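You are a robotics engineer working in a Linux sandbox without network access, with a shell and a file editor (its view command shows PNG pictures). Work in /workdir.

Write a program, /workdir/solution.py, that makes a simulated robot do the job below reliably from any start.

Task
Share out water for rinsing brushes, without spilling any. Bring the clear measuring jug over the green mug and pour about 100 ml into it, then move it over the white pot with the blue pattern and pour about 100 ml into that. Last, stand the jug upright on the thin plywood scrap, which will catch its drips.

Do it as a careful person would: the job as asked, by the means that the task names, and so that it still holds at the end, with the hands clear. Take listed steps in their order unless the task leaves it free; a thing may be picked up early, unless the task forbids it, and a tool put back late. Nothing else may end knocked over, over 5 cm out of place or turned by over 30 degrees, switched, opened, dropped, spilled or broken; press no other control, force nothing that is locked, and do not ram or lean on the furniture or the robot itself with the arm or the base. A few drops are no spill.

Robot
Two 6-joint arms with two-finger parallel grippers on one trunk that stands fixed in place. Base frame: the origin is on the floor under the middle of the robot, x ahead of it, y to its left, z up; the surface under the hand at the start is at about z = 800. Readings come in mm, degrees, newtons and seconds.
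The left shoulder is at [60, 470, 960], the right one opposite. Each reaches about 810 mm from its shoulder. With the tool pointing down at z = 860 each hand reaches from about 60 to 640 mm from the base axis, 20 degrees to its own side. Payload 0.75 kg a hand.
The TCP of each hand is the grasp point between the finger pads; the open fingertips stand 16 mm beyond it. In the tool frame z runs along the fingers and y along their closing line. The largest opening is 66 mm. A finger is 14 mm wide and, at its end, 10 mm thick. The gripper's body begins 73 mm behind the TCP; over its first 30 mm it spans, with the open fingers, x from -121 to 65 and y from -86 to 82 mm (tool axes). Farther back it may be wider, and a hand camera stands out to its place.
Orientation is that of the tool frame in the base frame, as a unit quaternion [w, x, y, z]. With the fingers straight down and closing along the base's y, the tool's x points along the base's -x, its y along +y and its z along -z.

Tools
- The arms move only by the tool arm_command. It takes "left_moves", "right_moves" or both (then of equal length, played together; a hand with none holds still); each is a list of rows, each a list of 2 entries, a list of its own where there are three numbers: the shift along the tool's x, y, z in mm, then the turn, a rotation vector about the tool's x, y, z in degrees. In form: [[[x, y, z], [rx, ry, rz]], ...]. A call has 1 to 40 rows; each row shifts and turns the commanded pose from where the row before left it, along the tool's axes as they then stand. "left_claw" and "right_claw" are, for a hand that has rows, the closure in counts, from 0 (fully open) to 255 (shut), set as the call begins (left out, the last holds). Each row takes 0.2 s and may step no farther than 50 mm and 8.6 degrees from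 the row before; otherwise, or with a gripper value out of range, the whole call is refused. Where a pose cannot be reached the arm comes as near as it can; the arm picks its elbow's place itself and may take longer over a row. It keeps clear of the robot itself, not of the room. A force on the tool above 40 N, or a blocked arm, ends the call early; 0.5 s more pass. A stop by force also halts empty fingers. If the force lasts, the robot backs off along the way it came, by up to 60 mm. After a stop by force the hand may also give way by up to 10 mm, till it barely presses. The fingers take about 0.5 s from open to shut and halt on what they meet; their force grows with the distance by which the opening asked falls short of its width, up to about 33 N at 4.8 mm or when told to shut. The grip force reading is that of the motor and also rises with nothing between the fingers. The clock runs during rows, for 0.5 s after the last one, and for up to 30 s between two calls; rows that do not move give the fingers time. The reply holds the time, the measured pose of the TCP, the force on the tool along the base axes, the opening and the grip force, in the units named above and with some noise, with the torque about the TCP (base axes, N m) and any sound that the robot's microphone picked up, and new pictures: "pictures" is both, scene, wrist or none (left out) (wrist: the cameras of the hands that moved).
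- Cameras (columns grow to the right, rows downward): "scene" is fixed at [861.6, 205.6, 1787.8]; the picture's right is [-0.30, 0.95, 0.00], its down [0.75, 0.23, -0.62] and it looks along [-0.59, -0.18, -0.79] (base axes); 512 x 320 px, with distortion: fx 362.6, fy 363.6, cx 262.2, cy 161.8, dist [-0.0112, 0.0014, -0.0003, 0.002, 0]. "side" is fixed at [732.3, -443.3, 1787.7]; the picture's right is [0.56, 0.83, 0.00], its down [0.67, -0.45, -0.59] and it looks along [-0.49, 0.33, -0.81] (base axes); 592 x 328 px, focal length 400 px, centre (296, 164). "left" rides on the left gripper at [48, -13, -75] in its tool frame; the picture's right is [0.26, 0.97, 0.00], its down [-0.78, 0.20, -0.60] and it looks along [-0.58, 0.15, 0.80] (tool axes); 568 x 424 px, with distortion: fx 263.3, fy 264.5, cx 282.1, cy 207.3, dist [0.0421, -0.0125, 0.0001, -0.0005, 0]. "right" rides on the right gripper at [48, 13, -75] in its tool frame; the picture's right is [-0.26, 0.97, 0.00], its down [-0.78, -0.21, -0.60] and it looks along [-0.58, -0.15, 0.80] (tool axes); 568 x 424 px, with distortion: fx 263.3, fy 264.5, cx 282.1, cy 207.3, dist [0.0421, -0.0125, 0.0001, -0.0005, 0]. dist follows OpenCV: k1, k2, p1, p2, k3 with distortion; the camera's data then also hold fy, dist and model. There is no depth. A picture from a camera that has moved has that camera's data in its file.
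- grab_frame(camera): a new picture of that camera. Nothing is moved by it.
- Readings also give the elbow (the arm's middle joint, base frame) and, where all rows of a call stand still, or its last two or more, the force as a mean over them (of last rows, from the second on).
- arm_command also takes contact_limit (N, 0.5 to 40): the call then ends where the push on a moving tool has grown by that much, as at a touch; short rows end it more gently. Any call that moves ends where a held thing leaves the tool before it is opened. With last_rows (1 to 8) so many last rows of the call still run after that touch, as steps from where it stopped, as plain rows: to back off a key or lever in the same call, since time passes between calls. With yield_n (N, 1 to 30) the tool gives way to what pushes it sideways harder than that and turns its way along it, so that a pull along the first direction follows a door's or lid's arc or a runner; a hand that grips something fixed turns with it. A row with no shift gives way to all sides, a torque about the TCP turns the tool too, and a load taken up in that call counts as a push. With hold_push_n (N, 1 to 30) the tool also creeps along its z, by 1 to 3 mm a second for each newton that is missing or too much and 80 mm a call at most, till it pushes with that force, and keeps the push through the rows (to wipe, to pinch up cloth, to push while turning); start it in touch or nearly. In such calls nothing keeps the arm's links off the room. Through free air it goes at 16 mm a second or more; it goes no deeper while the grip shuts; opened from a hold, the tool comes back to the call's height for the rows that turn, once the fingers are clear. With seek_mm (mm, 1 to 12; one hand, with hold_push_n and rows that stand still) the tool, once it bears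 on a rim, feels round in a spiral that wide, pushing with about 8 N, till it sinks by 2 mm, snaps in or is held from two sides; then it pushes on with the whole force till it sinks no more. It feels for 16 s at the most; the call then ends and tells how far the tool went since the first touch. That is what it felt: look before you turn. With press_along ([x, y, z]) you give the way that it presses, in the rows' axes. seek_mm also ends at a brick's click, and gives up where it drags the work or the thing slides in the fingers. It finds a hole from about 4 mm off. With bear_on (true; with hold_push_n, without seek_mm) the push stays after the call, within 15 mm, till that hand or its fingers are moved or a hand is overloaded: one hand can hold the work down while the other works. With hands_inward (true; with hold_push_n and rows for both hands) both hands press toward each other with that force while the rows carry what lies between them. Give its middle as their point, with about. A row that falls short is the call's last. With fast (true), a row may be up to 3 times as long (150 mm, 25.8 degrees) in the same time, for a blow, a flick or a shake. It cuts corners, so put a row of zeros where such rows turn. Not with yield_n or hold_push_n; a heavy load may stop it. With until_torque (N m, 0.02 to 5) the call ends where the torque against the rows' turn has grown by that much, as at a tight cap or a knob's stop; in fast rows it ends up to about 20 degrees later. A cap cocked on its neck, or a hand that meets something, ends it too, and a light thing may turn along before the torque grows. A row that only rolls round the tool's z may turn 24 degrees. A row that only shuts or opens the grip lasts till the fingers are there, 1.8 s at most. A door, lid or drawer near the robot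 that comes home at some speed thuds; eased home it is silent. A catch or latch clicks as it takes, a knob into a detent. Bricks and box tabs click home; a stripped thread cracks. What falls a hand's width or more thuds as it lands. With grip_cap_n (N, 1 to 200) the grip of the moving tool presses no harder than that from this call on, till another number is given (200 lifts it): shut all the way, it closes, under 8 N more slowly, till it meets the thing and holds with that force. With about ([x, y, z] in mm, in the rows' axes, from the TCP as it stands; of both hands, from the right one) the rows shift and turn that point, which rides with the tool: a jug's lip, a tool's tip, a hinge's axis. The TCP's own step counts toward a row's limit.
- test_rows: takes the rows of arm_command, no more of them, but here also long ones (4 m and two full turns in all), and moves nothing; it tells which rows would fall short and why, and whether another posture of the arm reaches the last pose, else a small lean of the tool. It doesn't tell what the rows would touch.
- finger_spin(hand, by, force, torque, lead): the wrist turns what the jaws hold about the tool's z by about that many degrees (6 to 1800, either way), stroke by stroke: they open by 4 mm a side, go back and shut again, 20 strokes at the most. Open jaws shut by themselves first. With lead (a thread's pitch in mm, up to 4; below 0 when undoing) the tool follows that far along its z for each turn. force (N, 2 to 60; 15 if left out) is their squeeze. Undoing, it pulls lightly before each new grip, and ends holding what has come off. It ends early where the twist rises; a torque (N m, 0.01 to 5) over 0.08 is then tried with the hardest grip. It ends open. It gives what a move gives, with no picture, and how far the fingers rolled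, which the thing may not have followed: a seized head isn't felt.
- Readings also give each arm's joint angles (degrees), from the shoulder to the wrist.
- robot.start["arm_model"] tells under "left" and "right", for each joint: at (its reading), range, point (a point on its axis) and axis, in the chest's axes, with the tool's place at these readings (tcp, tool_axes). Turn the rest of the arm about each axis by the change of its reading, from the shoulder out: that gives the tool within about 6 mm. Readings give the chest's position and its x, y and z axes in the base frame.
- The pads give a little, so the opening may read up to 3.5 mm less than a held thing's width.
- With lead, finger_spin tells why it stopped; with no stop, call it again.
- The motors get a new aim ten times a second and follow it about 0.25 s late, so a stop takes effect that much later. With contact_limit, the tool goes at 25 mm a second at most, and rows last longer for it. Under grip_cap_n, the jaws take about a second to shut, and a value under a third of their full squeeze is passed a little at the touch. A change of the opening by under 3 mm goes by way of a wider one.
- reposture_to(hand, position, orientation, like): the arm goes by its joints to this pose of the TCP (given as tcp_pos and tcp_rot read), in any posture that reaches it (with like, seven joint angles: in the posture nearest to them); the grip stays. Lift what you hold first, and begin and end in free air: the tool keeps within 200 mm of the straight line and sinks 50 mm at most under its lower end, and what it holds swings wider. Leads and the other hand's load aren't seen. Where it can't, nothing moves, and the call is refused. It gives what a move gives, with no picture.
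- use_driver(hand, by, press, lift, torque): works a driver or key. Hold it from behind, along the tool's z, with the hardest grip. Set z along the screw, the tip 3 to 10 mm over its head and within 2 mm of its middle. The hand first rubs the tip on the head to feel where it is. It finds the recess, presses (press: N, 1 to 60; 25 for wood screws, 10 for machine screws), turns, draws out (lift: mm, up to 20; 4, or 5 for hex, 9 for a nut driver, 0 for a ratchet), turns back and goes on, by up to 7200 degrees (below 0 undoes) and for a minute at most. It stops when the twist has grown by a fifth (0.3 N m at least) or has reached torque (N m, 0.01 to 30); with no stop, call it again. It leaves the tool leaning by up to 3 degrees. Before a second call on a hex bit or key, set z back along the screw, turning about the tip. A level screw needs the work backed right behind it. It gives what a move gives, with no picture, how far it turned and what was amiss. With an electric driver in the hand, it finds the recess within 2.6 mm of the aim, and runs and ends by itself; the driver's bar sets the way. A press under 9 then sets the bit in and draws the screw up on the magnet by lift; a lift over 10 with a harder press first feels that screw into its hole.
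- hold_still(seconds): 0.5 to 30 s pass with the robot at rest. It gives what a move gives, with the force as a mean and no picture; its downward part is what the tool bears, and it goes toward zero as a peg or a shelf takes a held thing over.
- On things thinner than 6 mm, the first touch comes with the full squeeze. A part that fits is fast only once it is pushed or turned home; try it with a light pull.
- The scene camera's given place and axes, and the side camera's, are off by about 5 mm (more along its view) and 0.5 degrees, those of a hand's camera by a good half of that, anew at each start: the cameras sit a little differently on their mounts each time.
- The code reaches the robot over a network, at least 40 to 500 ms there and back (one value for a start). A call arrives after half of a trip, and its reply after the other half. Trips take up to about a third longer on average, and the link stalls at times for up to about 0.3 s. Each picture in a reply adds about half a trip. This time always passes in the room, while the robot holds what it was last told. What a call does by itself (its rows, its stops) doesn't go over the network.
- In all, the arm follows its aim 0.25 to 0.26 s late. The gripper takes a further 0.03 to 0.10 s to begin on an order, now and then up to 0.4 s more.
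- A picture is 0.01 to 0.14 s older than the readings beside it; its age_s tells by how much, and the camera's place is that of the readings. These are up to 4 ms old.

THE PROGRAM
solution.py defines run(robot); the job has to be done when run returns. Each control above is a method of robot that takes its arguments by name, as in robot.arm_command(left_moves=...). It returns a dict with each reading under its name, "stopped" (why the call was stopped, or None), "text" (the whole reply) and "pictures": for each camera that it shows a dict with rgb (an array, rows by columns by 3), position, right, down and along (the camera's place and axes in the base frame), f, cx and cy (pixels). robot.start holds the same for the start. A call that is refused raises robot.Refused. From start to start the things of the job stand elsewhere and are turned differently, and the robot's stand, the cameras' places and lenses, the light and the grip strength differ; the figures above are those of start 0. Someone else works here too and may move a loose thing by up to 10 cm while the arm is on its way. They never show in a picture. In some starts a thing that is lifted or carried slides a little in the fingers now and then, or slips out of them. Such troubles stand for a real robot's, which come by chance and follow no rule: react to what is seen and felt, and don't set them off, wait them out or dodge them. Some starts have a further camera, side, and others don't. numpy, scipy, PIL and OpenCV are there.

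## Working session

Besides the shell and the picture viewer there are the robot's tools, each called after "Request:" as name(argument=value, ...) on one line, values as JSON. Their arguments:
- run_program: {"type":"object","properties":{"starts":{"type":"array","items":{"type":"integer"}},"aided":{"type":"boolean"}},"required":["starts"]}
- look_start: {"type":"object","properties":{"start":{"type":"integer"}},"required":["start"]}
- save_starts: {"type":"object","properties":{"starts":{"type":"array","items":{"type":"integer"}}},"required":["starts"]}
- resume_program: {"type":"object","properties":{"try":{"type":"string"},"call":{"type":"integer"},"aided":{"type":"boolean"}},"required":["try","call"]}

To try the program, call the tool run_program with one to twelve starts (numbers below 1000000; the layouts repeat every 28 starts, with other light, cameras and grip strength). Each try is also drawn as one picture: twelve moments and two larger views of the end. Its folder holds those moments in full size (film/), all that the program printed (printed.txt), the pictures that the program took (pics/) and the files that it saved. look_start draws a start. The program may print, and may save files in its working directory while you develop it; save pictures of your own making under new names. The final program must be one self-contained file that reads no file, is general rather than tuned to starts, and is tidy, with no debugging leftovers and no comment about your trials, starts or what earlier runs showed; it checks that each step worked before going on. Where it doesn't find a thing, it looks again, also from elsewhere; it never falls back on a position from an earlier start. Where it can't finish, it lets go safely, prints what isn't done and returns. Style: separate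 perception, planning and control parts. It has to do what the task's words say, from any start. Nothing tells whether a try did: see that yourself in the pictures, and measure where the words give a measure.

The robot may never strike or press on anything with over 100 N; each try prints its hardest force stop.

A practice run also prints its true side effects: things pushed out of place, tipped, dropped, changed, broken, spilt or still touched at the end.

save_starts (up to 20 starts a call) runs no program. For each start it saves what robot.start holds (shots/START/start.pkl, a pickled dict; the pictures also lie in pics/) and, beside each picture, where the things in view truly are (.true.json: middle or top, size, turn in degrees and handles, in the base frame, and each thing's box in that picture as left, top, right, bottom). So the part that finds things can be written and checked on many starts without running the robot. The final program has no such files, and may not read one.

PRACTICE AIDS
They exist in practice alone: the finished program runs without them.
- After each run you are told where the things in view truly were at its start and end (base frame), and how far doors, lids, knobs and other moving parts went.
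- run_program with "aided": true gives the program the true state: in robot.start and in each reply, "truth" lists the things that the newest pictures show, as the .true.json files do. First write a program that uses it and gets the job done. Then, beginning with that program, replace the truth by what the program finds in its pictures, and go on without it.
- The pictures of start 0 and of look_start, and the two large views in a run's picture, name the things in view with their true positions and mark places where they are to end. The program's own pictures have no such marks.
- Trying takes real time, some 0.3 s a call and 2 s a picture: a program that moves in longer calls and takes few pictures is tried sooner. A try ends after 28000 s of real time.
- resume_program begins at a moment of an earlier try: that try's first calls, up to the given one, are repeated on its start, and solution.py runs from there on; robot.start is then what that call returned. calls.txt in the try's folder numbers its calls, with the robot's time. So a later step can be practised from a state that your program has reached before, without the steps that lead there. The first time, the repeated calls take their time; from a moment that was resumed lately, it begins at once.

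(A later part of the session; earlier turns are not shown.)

```bash
cd /workdir; cat src/h_control*; cat src/e_belief*
```

```text
# =============================================================================
# Control
# =============================================================================

class Trouble(Exception):
    """A step did not work; another way may."""


class Lost(Exception):
    """The job cannot be finished."""


def read_pose(reply, hand):
    w, x, y, z = reply[hand + "_tcp_rot"]
    pose = shift(*reply[hand + "_tcp_pos"])
    pose[:3, :3] = Rotation.from_quat([x, y, z, w]).as_matrix()
    return pose


class Arms:
    """Drives the arms along joint paths, making up for the joints' friction and sag."""

    LAG = np.array([0.2, 0.95, 0.35, 0.2, 0.3, 0.25])       # degrees by which a moving joint trails
    COMPLIANCE = np.array([0, 0.35, 0.15, 0.9, 0.3, 3.9])   # degrees per N m
    OWN_WEIGHT = np.array([0, 9, 6, 3, 0, 0])               # N at the hand that each joint feels
    BRISK, CAREFUL = (42, 7.5), (22, 4.0)                   # mm and degrees per row
    SLOW, GENTLE = (8, 1.8), (3, 0.7)
    ROWS = 40

    def __init__(self, robot, belief):
        self.robot, self.belief = robot, belief
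        self.read, self.order, self.aim = {}, {}, {}
        self.load = dict.fromkeys(HANDS, 0.0)
        self.trim = {hand: np.zeros(6) for hand in HANDS}
        self.trail = {hand: np.zeros(6) for hand in HANDS}
        self.note(robot.start)
        for hand in HANDS:
            self.synchronise(hand)

    def note(self, reply):
        for hand in HANDS:
            self.read[hand] = read_pose(reply, hand)
            self.belief.joints[hand] = np.delete(np.array(reply[hand + "_joint angles"], float), 2)
            self.belief.opening[hand] = reply[hand + "_grip_width"]
        return reply

    def command_for(self, hand, q):
        """Joint angles to ask for so that the arm, with its load, comes to rest at q."""
        frames = arm_frames(hand, q)
        torque = self.OWN_WEIGHT * joint_torques(hand, frames, apply(frames[-1], -120 * UP[None])[0])
        if self.belief.holder == hand:
            middle = apply(frames[-1] @ self.belief.grip(), 40 * UP[None])[0]
            torque += self.load[hand] * joint_torques(hand, frames, middle)
        return q - self.COMPLIANCE * torque + self.trim[hand] + self.LAG * self.trail[hand]

    def swing(self, hand, q):
        """Go by the joints to a posture nearby. The robot's commanded pose is known afterwards."""
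        self.trail[hand] = np.zeros(6)
        like = self.command_for(hand, q)
        pose = tool_pose(hand, like)
        x, y, z, w = Rotation.from_matrix(pose[:3, :3]).as_quat().tolist()
        self.note(self.robot.reposture_to(hand=hand, position=pose[:3, 3].tolist(), orientation=[w, x, y, z],
                                          like=np.insert(like, 2, 0).tolist()))
        self.order[hand], self.aim[hand] = pose, q

    def synchronise(self, hand):
        """Take up from where the arm is: rows only say how to change the commanded pose."""
        self.trim[hand] = np.zeros(6)
        try:
            self.swing(hand, self.belief.joints[hand])
        except self.robot.Refused:
            self.order[hand], self.aim[hand] = self.read[hand], self.belief.joints[hand]

    def send(self, hand, postures, rest=2, load=None, **options):
        """One call: a row for each posture, then `rest` rows that stand still.

        Over the rows the weight that the hand is expected to bear changes to `load`.
        """
        poses = [self.order[hand]]
        loads = np.linspace(self.load[hand], self.load[hand] if load is None else load, len(postures) + 1)
        for q, self.load[hand] in zip(postures, loads[1:]):
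            self.trail[hand] = np.clip(self.trail[hand] + (q - self.aim[hand]) / 0.25, -1, 1)
            self.aim[hand] = q
            poses.append(tool_pose(hand, self.command_for(hand, q)))
        poses = np.array(poses + poses[-1:] * rest)
        rows = [[t[3:].tolist(), t[:3].tolist()] for t in to_twist(inverse(poses[:-1]) @ poses[1:])]
        try:
            reply = self.note(self.robot.arm_command(**{hand + "_moves": rows}, **options))
        except self.robot.Refused as refusal:
            reply = {"stopped": str(refusal)}
        self.order[hand] = poses[-1]
        if reply["stopped"] or np.abs(self.belief.joints[hand] - self.aim[hand]).max() > 20:
            self.synchronise(hand)
            raise Trouble(f"the {hand} arm was stopped: {reply['stopped'] or 'it fell short'}")
        return reply

    def follow(self, hand, path, speed, free=True):
        """Go along a path of postures, easing in and out. In `free` air, learn from the miss."""
        path = np.vstack([self.aim[hand], path[min(1, len(path) - 1):]])
        poses = tool_pose(hand, path)
        steps = to_twist(inverse(poses[:-1]) @ poses[1:])
        rows = np.max([np.linalg.norm(steps[:, 3:], axis=1) / speed[0],
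                       np.linalg.norm(steps[:, :3], axis=1) / speed[1],
                       np.abs(np.diff(path, axis=0)).max(1) / (1.6 * speed[1])], 0)
        along = np.r_[0, np.cumsum(rows + 1e-6)]
        calls = math.ceil(along[-1] / (self.ROWS - 9))
        count = math.ceil(along[-1] / calls) + 4
        pace = np.minimum(np.minimum(np.arange(count) + 1, count - np.arange(count)), 4)
        for call in range(calls):
            marks = (call + pace.cumsum() / pace.sum()) * along[-1] / calls
            postures = np.stack([np.interp(marks, along, joint) for joint in path.T], -1)
            self.send(hand, postures)
            if free and abs(postures[-1, 4]) > 15:
                moved = np.abs(postures[-1] - postures[-min(count, 7)]) > 1
                miss = np.clip(self.aim[hand] - self.belief.joints[hand], -1.5, 1.5)
                self.trim[hand] = np.clip(self.trim[hand] + 0.6 * moved * miss, -2.5, 2.5)

    def travel(self, hand, path):
        """Move the empty hand. Near the straight wrist, poses do not fix the joints: swing there."""
        straight = np.convolve(np.abs(path[:, 4]) < 8, np.ones(3))[1:-1] > 0
        cuts = [0, *(np.flatnonzero(np.diff(straight)) + 1), len(path)]
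        for first, end in zip(cuts, cuts[1:]):
            if straight[first]:
                for q in path[first:end][::-6][::-1]:
                    self.swing(hand, q)
            else:
                self.follow(hand, path[max(first - 1, 0):end], self.BRISK)

    def miss(self, hand):
        """How far the tool is from where it should be; a degree counts as 1.5 mm."""
        twist = to_twist(inverse(tool_pose(hand, self.aim[hand])) @ self.read[hand])
        return np.linalg.norm(twist * spread_of(1.5, 1))

    def settle(self, hand, tolerance=3.0, tries=3):
        """Nudge the arm until it reads the posture aimed at."""
        for _ in range(tries):
            if self.miss(hand) < tolerance:
                return
            error = np.clip(self.aim[hand] - self.belief.joints[hand], -2, 2)
            error[np.abs(error) < 0.15] = 0
            self.trim[hand] = self.trim[hand] + 0.7 * error
            self.trail[hand] = np.clip(self.trail[hand] + 1.2 * np.sign(error), -1, 1)
            self.send(hand, [self.aim[hand]])

    def bear(self, hand, weight):
        """Take up or hand over a weight (N) on the spot."""
        self.send(hand, [self.aim[hand]] * 4, load=weight)

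    def fingers(self, hand, opening):
        """Set the fingers' opening (0 shuts them hard) and return the width that results."""
        self.send(hand, [], rest=5, **{hand + "_claw": round(255 * (1 - opening / FULL_OPENING))})
        return self.belief.opening[hand]

    def wait(self, seconds):
        self.note(self.robot.hold_still(seconds=seconds))

    def photograph(self, camera):
        """A new picture; that of a hand's camera comes with fresh readings."""
        if camera in HANDS:
            return self.send(camera, [], rest=1, pictures="wrist")["pictures"][camera]
        return self.robot.grab_frame(camera=camera)["pictures"][camera]


@dataclass
class View:
    """The edges of one thing as a camera should see them."""
    pose: np.ndarray        # of the thing in the camera's frame
    edges: np.ndarray
    pixels: np.ndarray
    normal: np.ndarray
    contrast: np.ndarray    # 0..1, how plainly each edge should show


@dataclass
class Fit:
    """A thing's pose in one picture."""
    twist: np.ndarray       # from the expected pose
    information: np.ndarray
    matched: float          # edge points that lie on an edge of the picture
    expected: float         # edge points that should

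    @property
    def share(self):
        return self.matched / max(self.expected, 1.0)


def spread_of(degrees, millimetres):
    return np.array([degrees] * 3 + [millimetres] * 3, float)


class Belief:
    """Kalman estimate of the things' poses and of the errors of arms and cameras."""

    PRIORS = {**{hand + " joints": np.array([1.0, 0.4, 0.4, 3.5, 1.8, 2.4]) for hand in HANDS},
              **{hand + " base": spread_of(0.3, 5) for hand in HANDS},
              **{hand: spread_of(0.25, 2.7) for hand in HANDS},
              "scene": spread_of(0.4, 6), "side": spread_of(0.4, 6), "shake": spread_of(0.1, 0.7),
              **{name: np.ones(6) for name in EDGES}}
    MODEL_NOISE = np.diag(spread_of(0.25, 0.5) ** 2)
    SCATTER = np.random.default_rng(0).normal(size=(30, 6)) * (np.arange(30) > 0)[:, None]

    def __init__(self):
        self.slot = {name: slice(6 * i, 6 * i + 6) for i, name in enumerate(self.PRIORS)}
        self.x = np.zeros(6 * len(self.slot))
        self.cov = np.diag(np.concatenate(list(self.PRIORS.values())) ** 2)
        self.anchor = {}        # pose of each known thing; of the held jug, in the tool frame
        self.unturned = set()   # round things whose turn is not known yet
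        self.holder = None
        self.volume = None      # of the water in the jug
        self.joints, self.opening = {}, {}
        self.overview = None    # a fixed camera's picture of the table, and that camera's pose

    # --- poses ---------------------------------------------------------------

    def mounting(self, hand, x=None):
        x = self.x if x is None else x
        return shift(*SHOULDER[hand]) @ from_twist(x[..., self.slot[hand + " base"]]) @ shift(*-SHOULDER[hand])

    def frames(self, hand, q, x=None):
        """True link frames of an arm whose joints read q."""
        x = self.x if x is None else x
        base = self.mounting(hand, x)
        return [base @ f for f in arm_frames(hand, q + x[..., self.slot[hand + " joints"]])]

    def tool(self, hand, q=None, x=None):
        return self.frames(hand, self.joints[hand] if q is None else q, x)[-1]

    def solve(self, hand, pose, wrist):
        """Joint readings at which the tool truly has `pose`."""
        return joints_for(hand, inverse(self.mounting(hand)) @ pose, wrist) - self.x[self.slot[hand + " joints"]]

    def balls(self, hand, q=None, opening=None):
        return arm_balls(self.frames(hand, self.joints[hand] if q is None else q),
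                         self.opening[hand] if opening is None else opening)

    def camera(self, picture, x=None, q=None):
        x = self.x if x is None else x
        pose = picture.stated_pose
        if picture.name in HANDS:
            pose = self.tool(picture.name, picture.joints if q is None else q, x) @ picture.mount
        return pose @ from_twist(x[..., self.slot[picture.name]] + x[..., self.slot["shake"]])

    def pose(self, name, x=None):
        x = self.x if x is None else x
        pose = self.anchor[name] @ from_twist(x[..., self.slot[name]])
        return self.tool(self.holder, None, x) @ pose if name == "jug" and self.holder else pose

    def grip(self):
        """Pose of the held jug in the tool frame."""
        return self.anchor["jug"] @ from_twist(self.x[self.slot["jug"]])

    def weight(self, poured=0.0):
        """Weight (N) of the jug, after so much more has been poured from it."""
        return 1.4 + max(self.volume - poured, 0) / 102

    def slope(self, function):
        """A pose-valued function of the state, and its twist per unit of each state."""
        poses = function(self.x + np.vstack([0 * self.x, 0.01 * np.eye(len(self.x))]))
        return poses[0], to_twist(inverse(poses[0]) @ poses[1:]).T / 0.01

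    def doubt(self, function):
        """Standard deviation (mm) of the position that a pose-valued function of the state gives."""
        slope = self.slope(function)[1][3:]
        return math.sqrt(np.trace(slope @ self.cov @ slope.T))

    def tilt_doubt(self):
        """Standard deviation (degrees) of the jug's tilt toward its spout."""
        slope = self.slope(lambda x: self.pose("jug", x))[1][1]
        return math.sqrt(slope @ self.cov @ slope)

    def relation(self, picture, name, q=None):
        return self.slope(lambda x: inverse(self.camera(picture, x, q)) @ self.pose(name, x))

    # --- changes -------------------------------------------------------------

    def forget(self, name, cov):
        s = self.slot[name]
        self.x[s] = self.cov[s] = self.cov[:, s] = 0
        self.cov[s, s] = cov

    def stand(self, name, x, y, yaw, place_sd, yaw_sd, z=TABLE_Z):
        """Believe that a thing stands upright at about this place."""
        self.anchor[name] = shift(x, y, z) @ turn(2, yaw)
        self.forget(name, np.diag(np.square([0.1, 0.1, yaw_sd, place_sd, place_sd, 0.3])))

    def spin(self, name, degrees, yaw_sd):
        """Believe that a thing is turned about its axis by that much more."""
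        s = self.slot[name]
        change = np.eye(len(self.x))
        change[s, s] = np.kron(np.eye(2), turn(2, -degrees)[:3, :3])
        self.anchor[name] = self.anchor[name] @ turn(2, degrees)
        self.x, self.cov = change @ self.x, change @ self.cov @ change.T
        self.cov[s.start + 2, s.start + 2] += yaw_sd ** 2

    def take(self, hand, grip):
        """Believe that a hand carries the jug, at about this pose in its tool frame."""
        self.holder, self.anchor["jug"] = hand, grip
        self.forget("jug", np.zeros((6, 6)))
        self.loosen(2)

    def loosen(self, amount):
        """Allow for the held jug having slid and turned in the fingers."""
        grip, s = self.grip(), self.slot["jug"]
        slides = from_twist(np.diag(spread_of(0.01 * amount, 0.016 * amount)))
        twists = 100 * to_twist(inverse(grip) @ slides @ grip)
        self.cov[s, s] += twists.T @ twists

    def release(self, z, place_sd):
        """Believe that the jug stands at height z below where it was held."""
        pose = self.pose("jug")
        self.holder = None
        self.stand("jug", *pose[:2, 3], heading(pose), place_sd, place_sd, z)

    def drop(self):
        """Believe nothing about where the jug is."""
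        self.holder = None
        del self.anchor["jug"]

    def snapshot(self):
        return self.x.copy(), self.cov.copy(), dict(self.anchor), set(self.unturned)

    def restore(self, saved):
        self.x, self.cov, self.anchor, self.unturned = (part.copy() for part in saved)

    def correct(self, slope, twist, information):
        """Take in a measured twist, given with its (possibly singular) information."""
        pull = self.cov @ slope.T
        prior = slope @ pull + self.MODEL_NOISE
        self.x += pull @ np.linalg.solve(prior, twist)
        self.cov -= pull @ np.linalg.solve(information @ prior + np.eye(6), information) @ pull.T
        self.cov = (self.cov + self.cov.T) / 2

    # --- what a camera should see ----------------------------------------------

    def blockers(self, picture, name):
        """Balls that may hide the named thing from this camera."""
        balls = [self.balls(hand) for hand in HANDS if hand != picture.name]
        for other, radius, z in (("mug", 45, 50), ("pot", 82, 68)):
            if other != name and other in self.anchor:
                balls.append([[*(self.pose(other)[:3, 3] + [0, 0, z]), radius]])
        return np.vstack(balls)

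    def darkness(self, eye, points):
        """0..1: how dark the table is behind each point."""
        picture, camera = self.overview
        ray = points - eye
        spots = points + ray * ((TABLE_Z - points[:, 2:]) / np.minimum(ray[:, 2:], -1))
        pixels = picture.project(apply(inverse(camera), spots))
        known = picture.shows(pixels) & (np.abs(spots[:, :2] - [300, 0]) < [400, 700]).all(1)
        return np.where(known, picture.darkness(pixels), 0.3)

    def view(self, picture, name, pose, world, blockers, edges=None, foreseen=False):
        """The visible edges of a thing at `pose` in the camera's frame and `world` in the room.

        A `foreseen` view is from a place where the camera has not been yet.
        """
        eye = inverse(pose)[:3, 3]
        if edges is None:
            edges = EDGES[name](eye, name in self.unturned)
        pixels, normal = picture.trace(edges, pose)
        eye, points = apply(world, eye[None]), apply(world, edges[:, :3])
        ray, to_ball = unit(points - eye), blockers[:, :3] - eye
        along = ray @ to_ball.T
        in_line = ((to_ball ** 2).sum(1) - along ** 2 < blockers[:, 3] ** 2) & (along > 0)
        hidden = (in_line & (along < np.linalg.norm(points - eye, axis=1)[:, None] + 8)).any(1)
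        keep = picture.shows(pixels) & np.isfinite(normal).all(1) & ~hidden
        if foreseen:
            behind = np.minimum(self.darkness(eye, points), np.where(in_line.any(1), 0.3, 1))
        else:
            behind = picture.darkness(pixels - 3 * normal)
        contrast = np.where(edges[:, 9] == CLEAR, behind, 1)
        return View(pose, edges[keep], pixels[keep], normal[keep], contrast[keep])

    # --- measuring ---------------------------------------------------------------

    def fit(self, picture, name):
        """Find a thing near where it is believed to be. Returns the Fit and its slope."""
        pose, slope = self.relation(picture, name)
        prior = slope @ self.cov @ slope.T + self.MODEL_NOISE
        world, blockers = self.pose(name), self.blockers(picture, name)

        def view_at(twist):
            move = from_twist(twist)
            return self.view(picture, name, pose @ move, world @ move, blockers)

        fits = [self._refine(picture, view_at, twist, prior)
                for twist in self._guesses(picture, view_at, prior)]
        stiffness = np.linalg.inv(prior)
        return max(fits, key=lambda f: f.matched - 0.5 * f.twist @ stiffness @ f.twist), slope

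    def _guesses(self, picture, view_at, prior):
        """The best few twists from scattering the pose and sliding it over the picture."""
        view = view_at(np.zeros(6))
        if len(view.edges) < 12:
            return [np.zeros(6)]
        motion = picture.edge_motion(view.edges, view.pose, view.normal)
        if np.einsum("ij,jk,ik->i", motion, prior, motion).max() < 1.5 ** 2:
            return [np.zeros(6)]
        middle = np.tile(view.edges[:, :3].mean(0), (2, 1))
        slide = picture.edge_motion(middle, view.pose, np.eye(2))
        slide_cov = slide @ prior @ slide.T
        gain = prior @ slide.T @ np.linalg.inv(slide_cov)
        reach = min(60, math.ceil(3.5 * math.sqrt(slide_cov.diagonal().max())))
        steps = np.arange(-reach, reach + 1, 1 + reach // 12)
        moves = np.stack(np.meshgrid(steps, steps), -1).reshape(-1, 2)
        unlikely = 0.25 * np.einsum("ij,jk,ik->i", moves, np.linalg.inv(slide_cov), moves)
        found = []
        for twist in self.SCATTER @ np.linalg.cholesky(prior).T:
            twist = twist - gain @ slide @ twist
            view = view_at(twist)
            score = picture.agreement(view, moves).sum(0) - unlikely
            found.append((score.max(), twist + gain @ moves[score.argmax()]))
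        return [twist for _, twist in sorted(found, key=lambda f: -f[0])[:4]]

    @staticmethod
    def _refine(picture, view_at, twist, prior):
        stiffness = np.linalg.inv(prior)
        for spread in (2.5, 2.5, 2, 1.5, 1.5, 1, 1, 1):
            view = view_at(twist)
            if len(view.edges) < 12:
                return Fit(twist, np.zeros((6, 6)), 0, 0)
            offset, found = picture.nearest_edges(view.pixels, view.normal, view.edges[:, 9], spread)
            motion = picture.edge_motion(view.edges, view.pose, view.normal)
            noise = 0.65 * spread
            weight = found * view.contrast / (noise ** 2 + offset ** 2)
            information = motion.T @ (weight[:, None] * motion)
            twist = twist + np.linalg.solve(information + stiffness,
                                            motion.T @ (weight * offset) - stiffness @ twist)
        on_edge = (np.abs(offset) < 0.9) & (found > 0.3)
        return Fit(twist, information, float(on_edge @ view.contrast), float(view.contrast.sum()))

    def search(self, picture, name, tiles, yaws, half=30, step=4):
        """Scores, places and yaws of the best stand in each square tile of the table."""
        camera, blockers = inverse(self.camera(picture)), self.blockers(picture, name)
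        steps = np.arange(-half, half + 1, step)
        cells = np.stack([*np.meshgrid(steps, steps), np.full((len(steps),) * 2, 40)], -1).reshape(-1, 3)
        found = []
        for (x, y), yaw in itertools.product(tiles, yaws):
            world = shift(x, y, TABLE_Z) @ turn(2, yaw)
            edges = EDGES[name](inverse(camera @ world)[:3, 3], True)
            view = self.view(picture, name, camera @ world, world, blockers, edges)
            if len(view.edges) < 20:
                continue
            spots = picture.project(apply(camera, np.vstack([[0, 0, 40], cells]) + world[:3, 3]))
            score = picture.agreement(view, np.nan_to_num(spots[1:] - spots[0], nan=999)).sum(0)
            found.append((score.max(), *(cells[score.argmax(), :2] + [x, y]), yaw))
        return sorted(found, reverse=True)
```

```bash
cd /workdir; cat src/i_job*
```

```text
# =============================================================================
# The job
# =============================================================================

class Job:
    """Finds the things, then plans and does one step at a time, checking each."""

    TILES = list(itertools.product(range(240, 661, 60), range(-620, 450, 60)))
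    NEAR_ENOUGH = 13.0      # ml by which a portion may fall short
    AGREEMENT = 25.0        # ml within which opinions on the water confirm each other
    MOST_STEPS, MOST_TROUBLES = 40, 10

    def __init__(self, robot):
        self.belief = Belief()
        self.eyes = Eyes(self.belief)
        self.planner = Planner(self.belief)
        self.arms = Arms(robot, self.belief)
        self.fixed = [name for name in ("scene", "side") if name in robot.start["pictures"]]
        self.unseen = list(EDGES)       # things that still have to be found and seen from close by
        self.waiting = ["mug", "pot"]
        self.poured = dict.fromkeys(self.waiting, 0.0)
        self.gauged = False             # whether the water was seen since the jug was last tipped
        self.hold = None
        self.spots = []                 # where the jug has stood
        self.failures = Counter()
        self.finished = False

    # --- moving and looking -----------------------------------------------------------

    def free_hands(self, name="jug"):
        """The hands that hold nothing, the one nearer to the thing first."""
        b = self.belief
        place = b.pose(name)[:3, 3] if name in b.anchor else np.zeros(3)
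        return sorted((hand for hand in HANDS if hand != b.holder), key=lambda hand: math.dist(place, SHOULDER[hand]))

    def go(self, hand, posture):
        """Take the empty hand to a posture. False if no clear way is found."""
        if np.abs(self.belief.joints[hand] - posture).max() < 3:
            return True
        pieces = self.planner.route(hand, posture)
        for piece in pieces or ():
            self.arms.travel(hand, piece)
        return pieces is not None

    def rest(self, hand):
        """Draw a hand back out of the way, unless it has the jug."""
        if hand != self.belief.holder and not self.go(hand, REST):
            raise Trouble(f"there is no clear way to draw back the {hand} arm")

    def snap(self, camera):
        data = self.arms.photograph(camera)
        return self.eyes.picture(camera, data, self.arms.read.get(camera))

    def glance(self, cameras, names):
        """Take in a picture from each camera. Returns the names of the things seen."""
        return {name for camera in cameras for name in self.eyes.observe(self.snap(camera), names)}

    def post(self, hand, names, goal, work=None, level=None):
        """Move an empty hand to a new, good place for seeing things. False if there is none.

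        `work` are postures that the other arm is about to take; the view is chosen for the last.
        """
        b = self.belief
        if work is None:
            self.rest(OTHER[hand])
        if b.opening[hand] < FULL_OPENING - 3:
            self.arms.fingers(hand, FULL_OPENING)
        postures = self.planner.views(self.eyes.samples[hand], names, goal, work, level)
        return any(self.go(hand, q) for q in postures[:6])

    def look(self, hand, name, goal):
        """Whether a hand's camera, from a new place, sees a standing thing."""
        return self.post(hand, [name], goal) and name in self.glance([hand], [name])

    def inspect(self, name):
        """Whether a close look shows the thing, and which way the jug's handle points."""
        b, hands = self.belief, self.free_hands(name)
        near, far, misses = hands[0], hands[-1], 0
        for hand in (near, near, far, near, far):
            if not self.look(hand, name, lambda x: b.pose(name, x)):
                misses += 1
            elif name != "jug" or name not in b.unturned:
                return True
            if misses > 2:
                break
        return False

    def overviews(self):
        """Sets of pictures of the table: from the fixed cameras, then from a hand above each part."""
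        for hand in HANDS:
            self.rest(hand)
        yield [self.snap(camera) for camera in self.fixed]
        for hand, y in itertools.product(self.free_hands(), (0, 180, -180, 360, -360)):
            self.rest(OTHER[hand])
            postures = self.planner.viewpoints(self.eyes.samples[hand], (430, y, TABLE_Z), (65, 80), (450,),
                                               self.planner.other_arm(hand))
            if any(self.go(hand, q) for q in postures[:6]):
                yield [self.snap(hand)]

    def find(self, name):
        """Search the table for a thing that is not where it was believed to be."""
        for pictures in self.overviews():
            for stand in self.eyes.candidates(name, pictures, self.TILES)[:2]:
                saved = self.belief.snapshot()
                self.eyes.adopt(name, stand, 20)
                if self.inspect(name):
                    return
                self.belief.restore(saved)
        raise Lost(f"the {name} was not found standing on the table")

    def survey(self):
        """Get a first idea of where the things stand."""
        first = [self.snap(hand) for hand in HANDS]
        pictures = next(self.overviews())
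        self.belief.overview = pictures[0], self.belief.camera(pictures[0])
        for name in EDGES:
            for stand in self.eyes.candidates(name, pictures, self.TILES)[:1]:
                self.eyes.adopt(name, stand, 20)
        for picture in pictures + first:
            self.eyes.observe(picture)

    def has_moved(self, name, before, distance):
        b = self.belief
        return name == "jug" and name in b.unturned or math.dist(b.pose(name)[:2, 3], before[:2, 3]) > distance

    def doubt_thing(self, name, why):
        """Have a thing looked for again, and end the present step."""
        self.unseen.append(name)
        raise Trouble(why)

    # --- picking the jug up -------------------------------------------------------------

    def sight_jug(self, hold):
        """Look with the hand that is to grasp until its way to the jug is known well."""
        b, before = self.belief, self.belief.pose("jug")
        for _ in range(5):
            posture = self.planner.way_in(hold, b.pose("jug"))[-1]
            if self.has_moved("jug", before, 25) or np.isnan(posture).any():
                return False

            def goal(x):
                return inverse(b.tool(hold.hand, posture, x)) @ b.pose("jug", x) @ hold.tool

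            if self.look(hold.hand, "jug", goal) and b.doubt(goal) < 2.4:
                return not self.has_moved("jug", before, 25)
        self.doubt_thing("jug", "the jug could not be seen well enough to grasp it")

    def draw_near(self, hold):
        """Bring the open hand before the jug, by stages. False if the jug has been moved meanwhile."""
        b, planner, hand = self.belief, self.planner, hold.hand
        stand = b.pose("jug")
        self.arms.fingers(hand, hold.opening)
        if np.isinf(planner.stand_cost(hold, stand[None])[0]):
            raise Trouble("the jug cannot be reached that way")
        way_in = planner.way_in(hold, stand)
        descent = planner.climb(hand, way_in[0])[::-1]
        for posture in descent[0], descent[-1]:
            if not self.go(hand, posture):
                raise Trouble("there is no clear way to the jug")
            seen = "jug" in self.glance([*self.fixed, hand], ["jug"])
            if not seen and self.post(OTHER[hand], ["jug"], lambda x: b.pose("jug", x), np.vstack([descent, way_in])):
                seen = "jug" in self.glance([OTHER[hand]], ["jug"])
            if not seen:
                self.doubt_thing("jug", "the jug was not seen before the hand")
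            if self.has_moved("jug", stand, 9):
                return False
        return True

    def pick_up(self, hold):
        b, arms, planner, hand = self.belief, self.arms, self.planner, hold.hand
        if not (self.sight_jug(hold) and self.draw_near(hold)):
            return
        self.rest(OTHER[hand])
        stand = b.pose("jug")
        way_in = planner.way_in(hold, stand)
        try:
            arms.follow(hand, way_in[:3], Arms.SLOW)
            arms.follow(hand, way_in[2:], Arms.SLOW, free=False)
            arms.settle(hand)
            if arms.miss(hand) > 8 or not hold.widths[0] < arms.fingers(hand, 0) < hold.widths[1]:
                self.doubt_thing("jug", "the fingers did not close on the jug as they should")
        except Trouble:
            self.let_go(hold)
            raise

        if all(math.dist(stand[:2, 3], spot) > 20 for spot in self.spots):
            self.spots.append(tuple(stand[:2, 3]))
        self.hold = hold
        b.take(hand, replace(hold, tool=inverse(stand) @ b.tool(hand)).grip)
        arms.bear(hand, b.weight())
        rise = planner.rise(self.held(), stand)
        arms.follow(hand, rise[:2], Arms.GENTLE)
        arms.follow(hand, rise, Arms.SLOW)
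        self.see_held()

    def held(self):
        """The present Hold as it is measured. After too long a slide it is not fit to pour with."""
        tool = inverse(self.belief.grip())
        slide = to_twist(inverse(self.hold.tool) @ tool)
        firm = tool[2, 3] < self.hold.tool[2, 3] + 19 and slide[5] > -12 and abs(slide[1]) < 12
        return replace(self.hold, tool=tool, droop=0, pours=self.hold.pours and firm)

    def has_slipped_out(self):
        return self.hold and self.belief.opening[self.hold.hand] < self.hold.widths[0] / 2

    def check_grip(self):
        if self.has_slipped_out():
            raise Trouble("the jug has left the fingers")

    def let_go(self, hold):
        """Open the fingers and draw them straight back."""
        b, hand = self.belief, hold.hand
        self.arms.fingers(hand, hold.opening)
        back = b.tool(hand, self.arms.aim[hand]) @ shift(0, 0, np.linspace(0, -APPROACH, 4))
        self.arms.follow(hand, usable_part(b.solve(hand, back, hold.wrist)), Arms.SLOW, free=False)

    # --- carrying and watching ----------------------------------------------------------

    def carry(self, goals):
        """Carry the jug to the first of these postures that has a clear way. Returns its index."""
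        hand = self.hold.hand
        if len(goals) and np.abs(goals[0] - self.belief.joints[hand]).max() < 5:
            return 0
        self.rest(OTHER[hand])
        for index, goal in enumerate(goals):
            path = self.planner.carry_route(self.held(), self.belief.joints[hand], goal)
            if path is not None:
                self.arms.follow(hand, path, Arms.CAREFUL)
                self.check_grip()
                return index
        raise Trouble("there is no clear way to carry the jug")

    def watch(self, name, work):
        """Post the free hand to see the held jug and a thing during the `work`."""
        b = self.belief
        b.loosen(1)
        self.post(OTHER[b.holder], ["jug", name], lambda x: inverse(b.pose(name, x)) @ b.pose("jug", x), work)

    def see_held(self, *names):
        """Look at the held jug and these things with all cameras that can. Returns what was seen."""
        self.check_grip()
        return self.eyes.observe_held([self.snap(camera) for camera in (OTHER[self.hold.hand], *self.fixed)], names)

    def arrive(self, work, name, *others):
        """See the jug and the thing it was brought to, from elsewhere if need be."""
        seen = set()
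        for _ in range(3):
            self.watch(name, work)
            seen |= self.see_held(name, *others)
            if {"jug", name} <= seen:
                return
        if name not in seen:
            self.doubt_thing(name, f"the {name} was not seen beside the jug")
        raise Trouble(f"the jug was not seen beside the {name}")

    # --- measuring the water ------------------------------------------------------------------

    def water_pictures(self):
        """Close pictures of the upright jug from a free hand, each from a new place."""
        b, hand = self.belief, self.free_hands()[0]
        if self.hold:
            if math.dist(b.tool(hand)[:3, 3], b.pose("jug")[:3, 3]) < 300:
                yield self.snap(hand)
            self.carry(self.planner.stations(self.held()))
        for _ in range(6):
            if self.post(hand, ["jug"], lambda x: b.pose("jug", x), level=level_of_volume(b.volume or 300)):
                yield self.snap(hand)

    def gauge(self):
        """Collect opinions on the water in the jug until enough agree. Its last tilt, if any, gives the first."""
        opinions, enough = ([], 4) if self.belief.volume is None else ([self.belief.volume], 2)
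        for picture in self.water_pictures():
            self.check_grip()
            seen = self.eyes.observe_held([picture]) if self.hold else self.eyes.observe(picture, ["jug"])
            volume = self.eyes.water_volume(picture) if "jug" in seen else None
            if volume is not None:
                opinions.append(volume)
                if len(consensus(opinions, self.AGREEMENT)) >= enough:
                    break
        if not opinions:
            self.doubt_thing("jug", "the water in the jug could not be seen")
        self.account(float(np.mean(consensus(opinions, self.AGREEMENT))))
        self.gauged = True

    def account(self, volume):
        """Book what has left the jug to the vessel whose turn it is."""
        b = self.belief
        if b.volume is not None:
            self.poured[self.waiting[0]] += b.volume - volume
        b.volume = volume

    # --- pouring ----------------------------------------------------------------------------

    def tip(self, target, bearing, first, last, speed):
        """Tip the jug from one tilt to another, its lip staying over the target."""
        hold, tilts = self.held(), np.linspace(first, last, 2 + int(abs(last - first) / 3))
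        path = self.planner.pour_postures(hold, target, bearing, tilts)
        if not (joint_margin(path) > 0).all():
            raise Trouble(f"the jug cannot be tipped over the {target} from here")
        self.arms.follow(hold.hand, path, speed)

    def take_aim(self, target, bearing, tilt):
        """Make sure that the lip of the tipped jug is where it should be."""
        b, place = self.belief, self.belief.pose(target)
        for allowed in (6, 6, 9, RIMS[target][0] / 3):
            seen = self.see_held(target)
            if not self.held().pours:
                raise Trouble("the jug has slid too far in the fingers")
            if "jug" not in seen or self.has_moved(target, place, 12):
                break
            lips = apply(np.array([b.pose("jug"), *self.planner.pour_poses(target, bearing, [tilt])]), LIP[None])
            if np.linalg.norm(lips[0] - lips[1]) < allowed:
                return
            self.tip(target, bearing, tilt, tilt, Arms.SLOW)
            self.arms.settle(self.hold.hand)
        raise Trouble(f"the jug's lip was not seen over the {target}")

    def upright(self, way):
        """Bring the tipped jug upright, back along the postures `way`."""
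        b, hand = self.belief, self.hold.hand
        for last_try in (False, False, True):
            back = way[lean(b.tool(hand, way[:, None]) @ b.grip())[:, 0] < lean(b.pose("jug")) - 3][::-1]
            try:
                return self.arms.follow(hand, np.vstack([self.arms.aim[hand], back, way[0]]), Arms.CAREFUL)
            except Trouble:
                if last_try or self.has_slipped_out():
                    raise

    def pour(self, target, bearing, offset):
        """Pour what the target still lacks, creeping up on the tilt for it. Returns the tilt reached.

        `offset` is how much more tilt than its shape suggests the jug has been seen to need.
        """
        b, hand, before = self.belief, self.hold.hand, self.belief.volume
        way = usable_part(self.planner.pour_postures(self.held(), target, bearing, np.arange(0, 81, 4)))
        keep = before - (PORTION - self.poured[target])
        brink, full = tilt_for_volume(before) - 6, tilt_for_volume(keep) + offset
        try:
            self.tip(target, bearing, 0, brink, Arms.CAREFUL)
            self.take_aim(target, bearing, brink)
            self.tip(target, bearing, brink, brink + 4, Arms.SLOW)
            self.account(keep)
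            self.gauged, reached = False, 0.0
            for first, last in itertools.pairwise((brink + 4, full - 1, full)):
                self.tip(target, bearing, first, last, Arms.GENTLE)
                self.arms.wait(3.0)
                seen = self.see_held(target)
                reached = max(reached, float(lean(b.pose("jug"))))
                if reached > full - 0.4 or "jug" not in seen:
                    break
            self.account(min(before, capacity(reached - offset)))
            self.tip(target, bearing, last, min(brink, last - 8), Arms.CAREFUL)
            self.arms.wait(1.0)
        finally:
            self.upright(way)
        self.arms.bear(hand, b.weight())
        self.arms.wait(1.0)
        return reached

    def has_enough(self, target):
        return self.poured[target] > PORTION - self.NEAR_ENOUGH or self.belief.volume < self.NEAR_ENOUGH

    def serve(self, target):
        """Bring the jug over the target and pour, topping up until the jug has given a portion."""
        b, planner, place = self.belief, self.planner, self.belief.pose(target)
        bearings, works = planner.pour_choices(self.held(), target)
        choice = self.carry(works[:, 0])
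        bearing, work = bearings[choice], works[choice, [0, 2, 4, 6, 10, 8]]
        self.arrive(work, target)
        watcher = OTHER[self.hold.hand]
        post, offset = b.joints[watcher], 0.0
        for _ in range(4):
            if self.has_moved(target, place, 15) or not self.held().pours:
                return
            if np.isinf(planner.pour_costs(self.held(), target, [bearing])[0]):
                raise Trouble(f"the jug cannot be tipped over the {target} as it is held now")
            reached = self.pour(target, bearing, offset)
            self.gauge()
            if self.has_enough(target):
                return
            offset = reached - tilt_for_volume(b.volume)
            self.carry(work[:1])
            self.go(watcher, post)
            if target not in self.see_held(target):
                self.arrive(work, target)
        raise Trouble(f"the {target} has not had its portion")

    # --- standing the jug -----------------------------------------------------------------------

    def set_down(self, stand):
        """Carry the jug over a stand, make sure of the place, lower it and let go."""
        b, planner = self.belief, self.planner
        places = {name: b.pose(name) for name in ("mug", "pot", "plywood")}
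        rise = planner.rise(self.held(), stand)
        self.carry(rise[:1:-1])
        on_board = stand[2, 3] > TABLE_Z + 1
        beside = "plywood" if on_board else min(places, key=lambda name: math.dist(places[name][:2, 3], stand[:2, 3]))
        self.arrive(np.vstack([planner.way_in(self.held(), stand)[:1], rise[::-2], rise[2]]), beside, *places)
        if any(self.has_moved(name, place, 15) for name, place in places.items()):
            return
        if on_board:
            stand = shift(*(b.pose("plywood") - places["plywood"])[:2, 3], 0) @ stand
        self.lower(stand, beside)

    def lower(self, stand, beside):
        """Lower the jug to just over its stand, look at how it hangs, then stand it and let go."""
        b, arms, planner, hand = self.belief, self.arms, self.planner, self.hold.hand
        if np.isinf(planner.stand_cost(self.held(), stand[None])[0]):
            raise Trouble("the jug cannot be stood there as it is held now")
        arms.follow(hand, planner.way_down(self.held(), stand, 25), Arms.SLOW)
        self.see_held(beside)
        hold = self.held()
        arms.follow(hand, planner.way_down(hold, stand, 10), Arms.GENTLE)
        arms.settle(hand)
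        arms.follow(hand, planner.way_down(hold, stand, -2), Arms.GENTLE, free=False)
        arms.bear(hand, 0)
        if b.pose("jug")[2, 3] > stand[2, 3] + 10:
            raise Trouble("the jug did not come down to its stand")
        b.release(stand[2, 3], 5)
        self.hold = None
        self.unseen.append("jug")
        self.let_go(hold)

    def on_plywood(self):
        b = self.belief
        place = (inverse(b.pose("plywood")) @ b.pose("jug"))[:2, 3]
        return (np.abs(place) < np.array(PLYWOOD_SIZE[:2]) / 2 - JUG_FOOT + 10).all()

    # --- the whole ----------------------------------------------------------------------------------

    def step(self):
        """Do the next thing: look for what is in doubt, measure the water, or move the jug."""
        b = self.belief
        if b.overview is None:
            self.survey()
        if not self.hold and "jug" in b.unturned and "jug" not in self.unseen:
            self.unseen.append("jug")
        while self.unseen:
            if self.hold:
                self.carry(self.planner.stations(self.held()))
            if self.unseen[0] not in b.anchor or not self.inspect(self.unseen[0]):
                self.find(self.unseen[0])
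            self.unseen.pop(0)
        if not self.gauged:
            return self.gauge()
        if self.waiting and self.has_enough(self.waiting[0]):
            self.waiting.pop(0)
        if not self.hold and not self.waiting and self.on_plywood():
            self.finished = True
        else:
            self.move_jug()

    def move_jug(self):
        """Plan the rest of the job afresh and do its first move."""
        held = self.hold and self.held()

        def penalty(hold, move):
            return 3 * self.failures[self.hold if hold is held else hold, move]

        leg = self.planner.next_leg(self.waiting, self.spots or [tuple(self.belief.pose("jug")[:2, 3])], held, penalty)
        if leg is None:
            raise Lost("the arms cannot reach what is left of the job")
        attempt = self.hold or leg.hold, "jug" if not held else leg.targets[0] if leg.targets else leg.place
        try:
            if not held:
                self.pick_up(leg.hold)
            elif leg.targets:
                self.serve(leg.targets[0])
            else:
                self.set_down(leg.stand)
        except Trouble:
            self.failures[attempt] += 1
            raise

    def forget_jug_if_lost(self):
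        if self.has_slipped_out():
            self.belief.drop()
            self.arms.load[self.hold.hand] = 0.0
            self.hold = None
            self.unseen.append("jug")

    def work(self):
        troubles = 0
        for _ in range(self.MOST_STEPS):
            try:
                self.step()
            except Trouble as trouble:
                troubles += 1
                if troubles > self.MOST_TROUBLES:
                    raise Lost(trouble) from trouble
                print(f"Trying again, because {trouble}.")
                self.forget_jug_if_lost()
            if self.finished:
                return
        raise Lost("the job takes too many steps")

    def withdraw(self):
        """Stand the jug somewhere safe if it is still held, and draw both hands back."""
        self.forget_jug_if_lost()
        for stand in self.planner.refuges(self.held(), self.spots)[:40:5] if self.hold else ():
            with contextlib.suppress(Trouble):
                if self.hold:
                    self.carry(self.planner.rise(self.held(), stand)[:1:-1])
                    self.lower(stand, "plywood")
        for hand in 2 * HANDS:
            with contextlib.suppress(Trouble):
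                self.rest(hand)

    def report(self):
        for target, amount in self.poured.items():
            enough = amount > PORTION - self.NEAR_ENOUGH
            print(f"The {target} has had about {amount:.0f} ml" + ("." if enough else ": not done."))
        if self.finished:
            print("The jug stands on the plywood.")
        else:
            print("Not done: standing the jug on the plywood" + ("; it is still held." if self.hold else "."))


def run(robot):
    job = Job(robot)
    try:
        job.work()
    except Lost as reason:
        print(f"Stopping, because {reason}.")
    job.withdraw()
    job.report()
```

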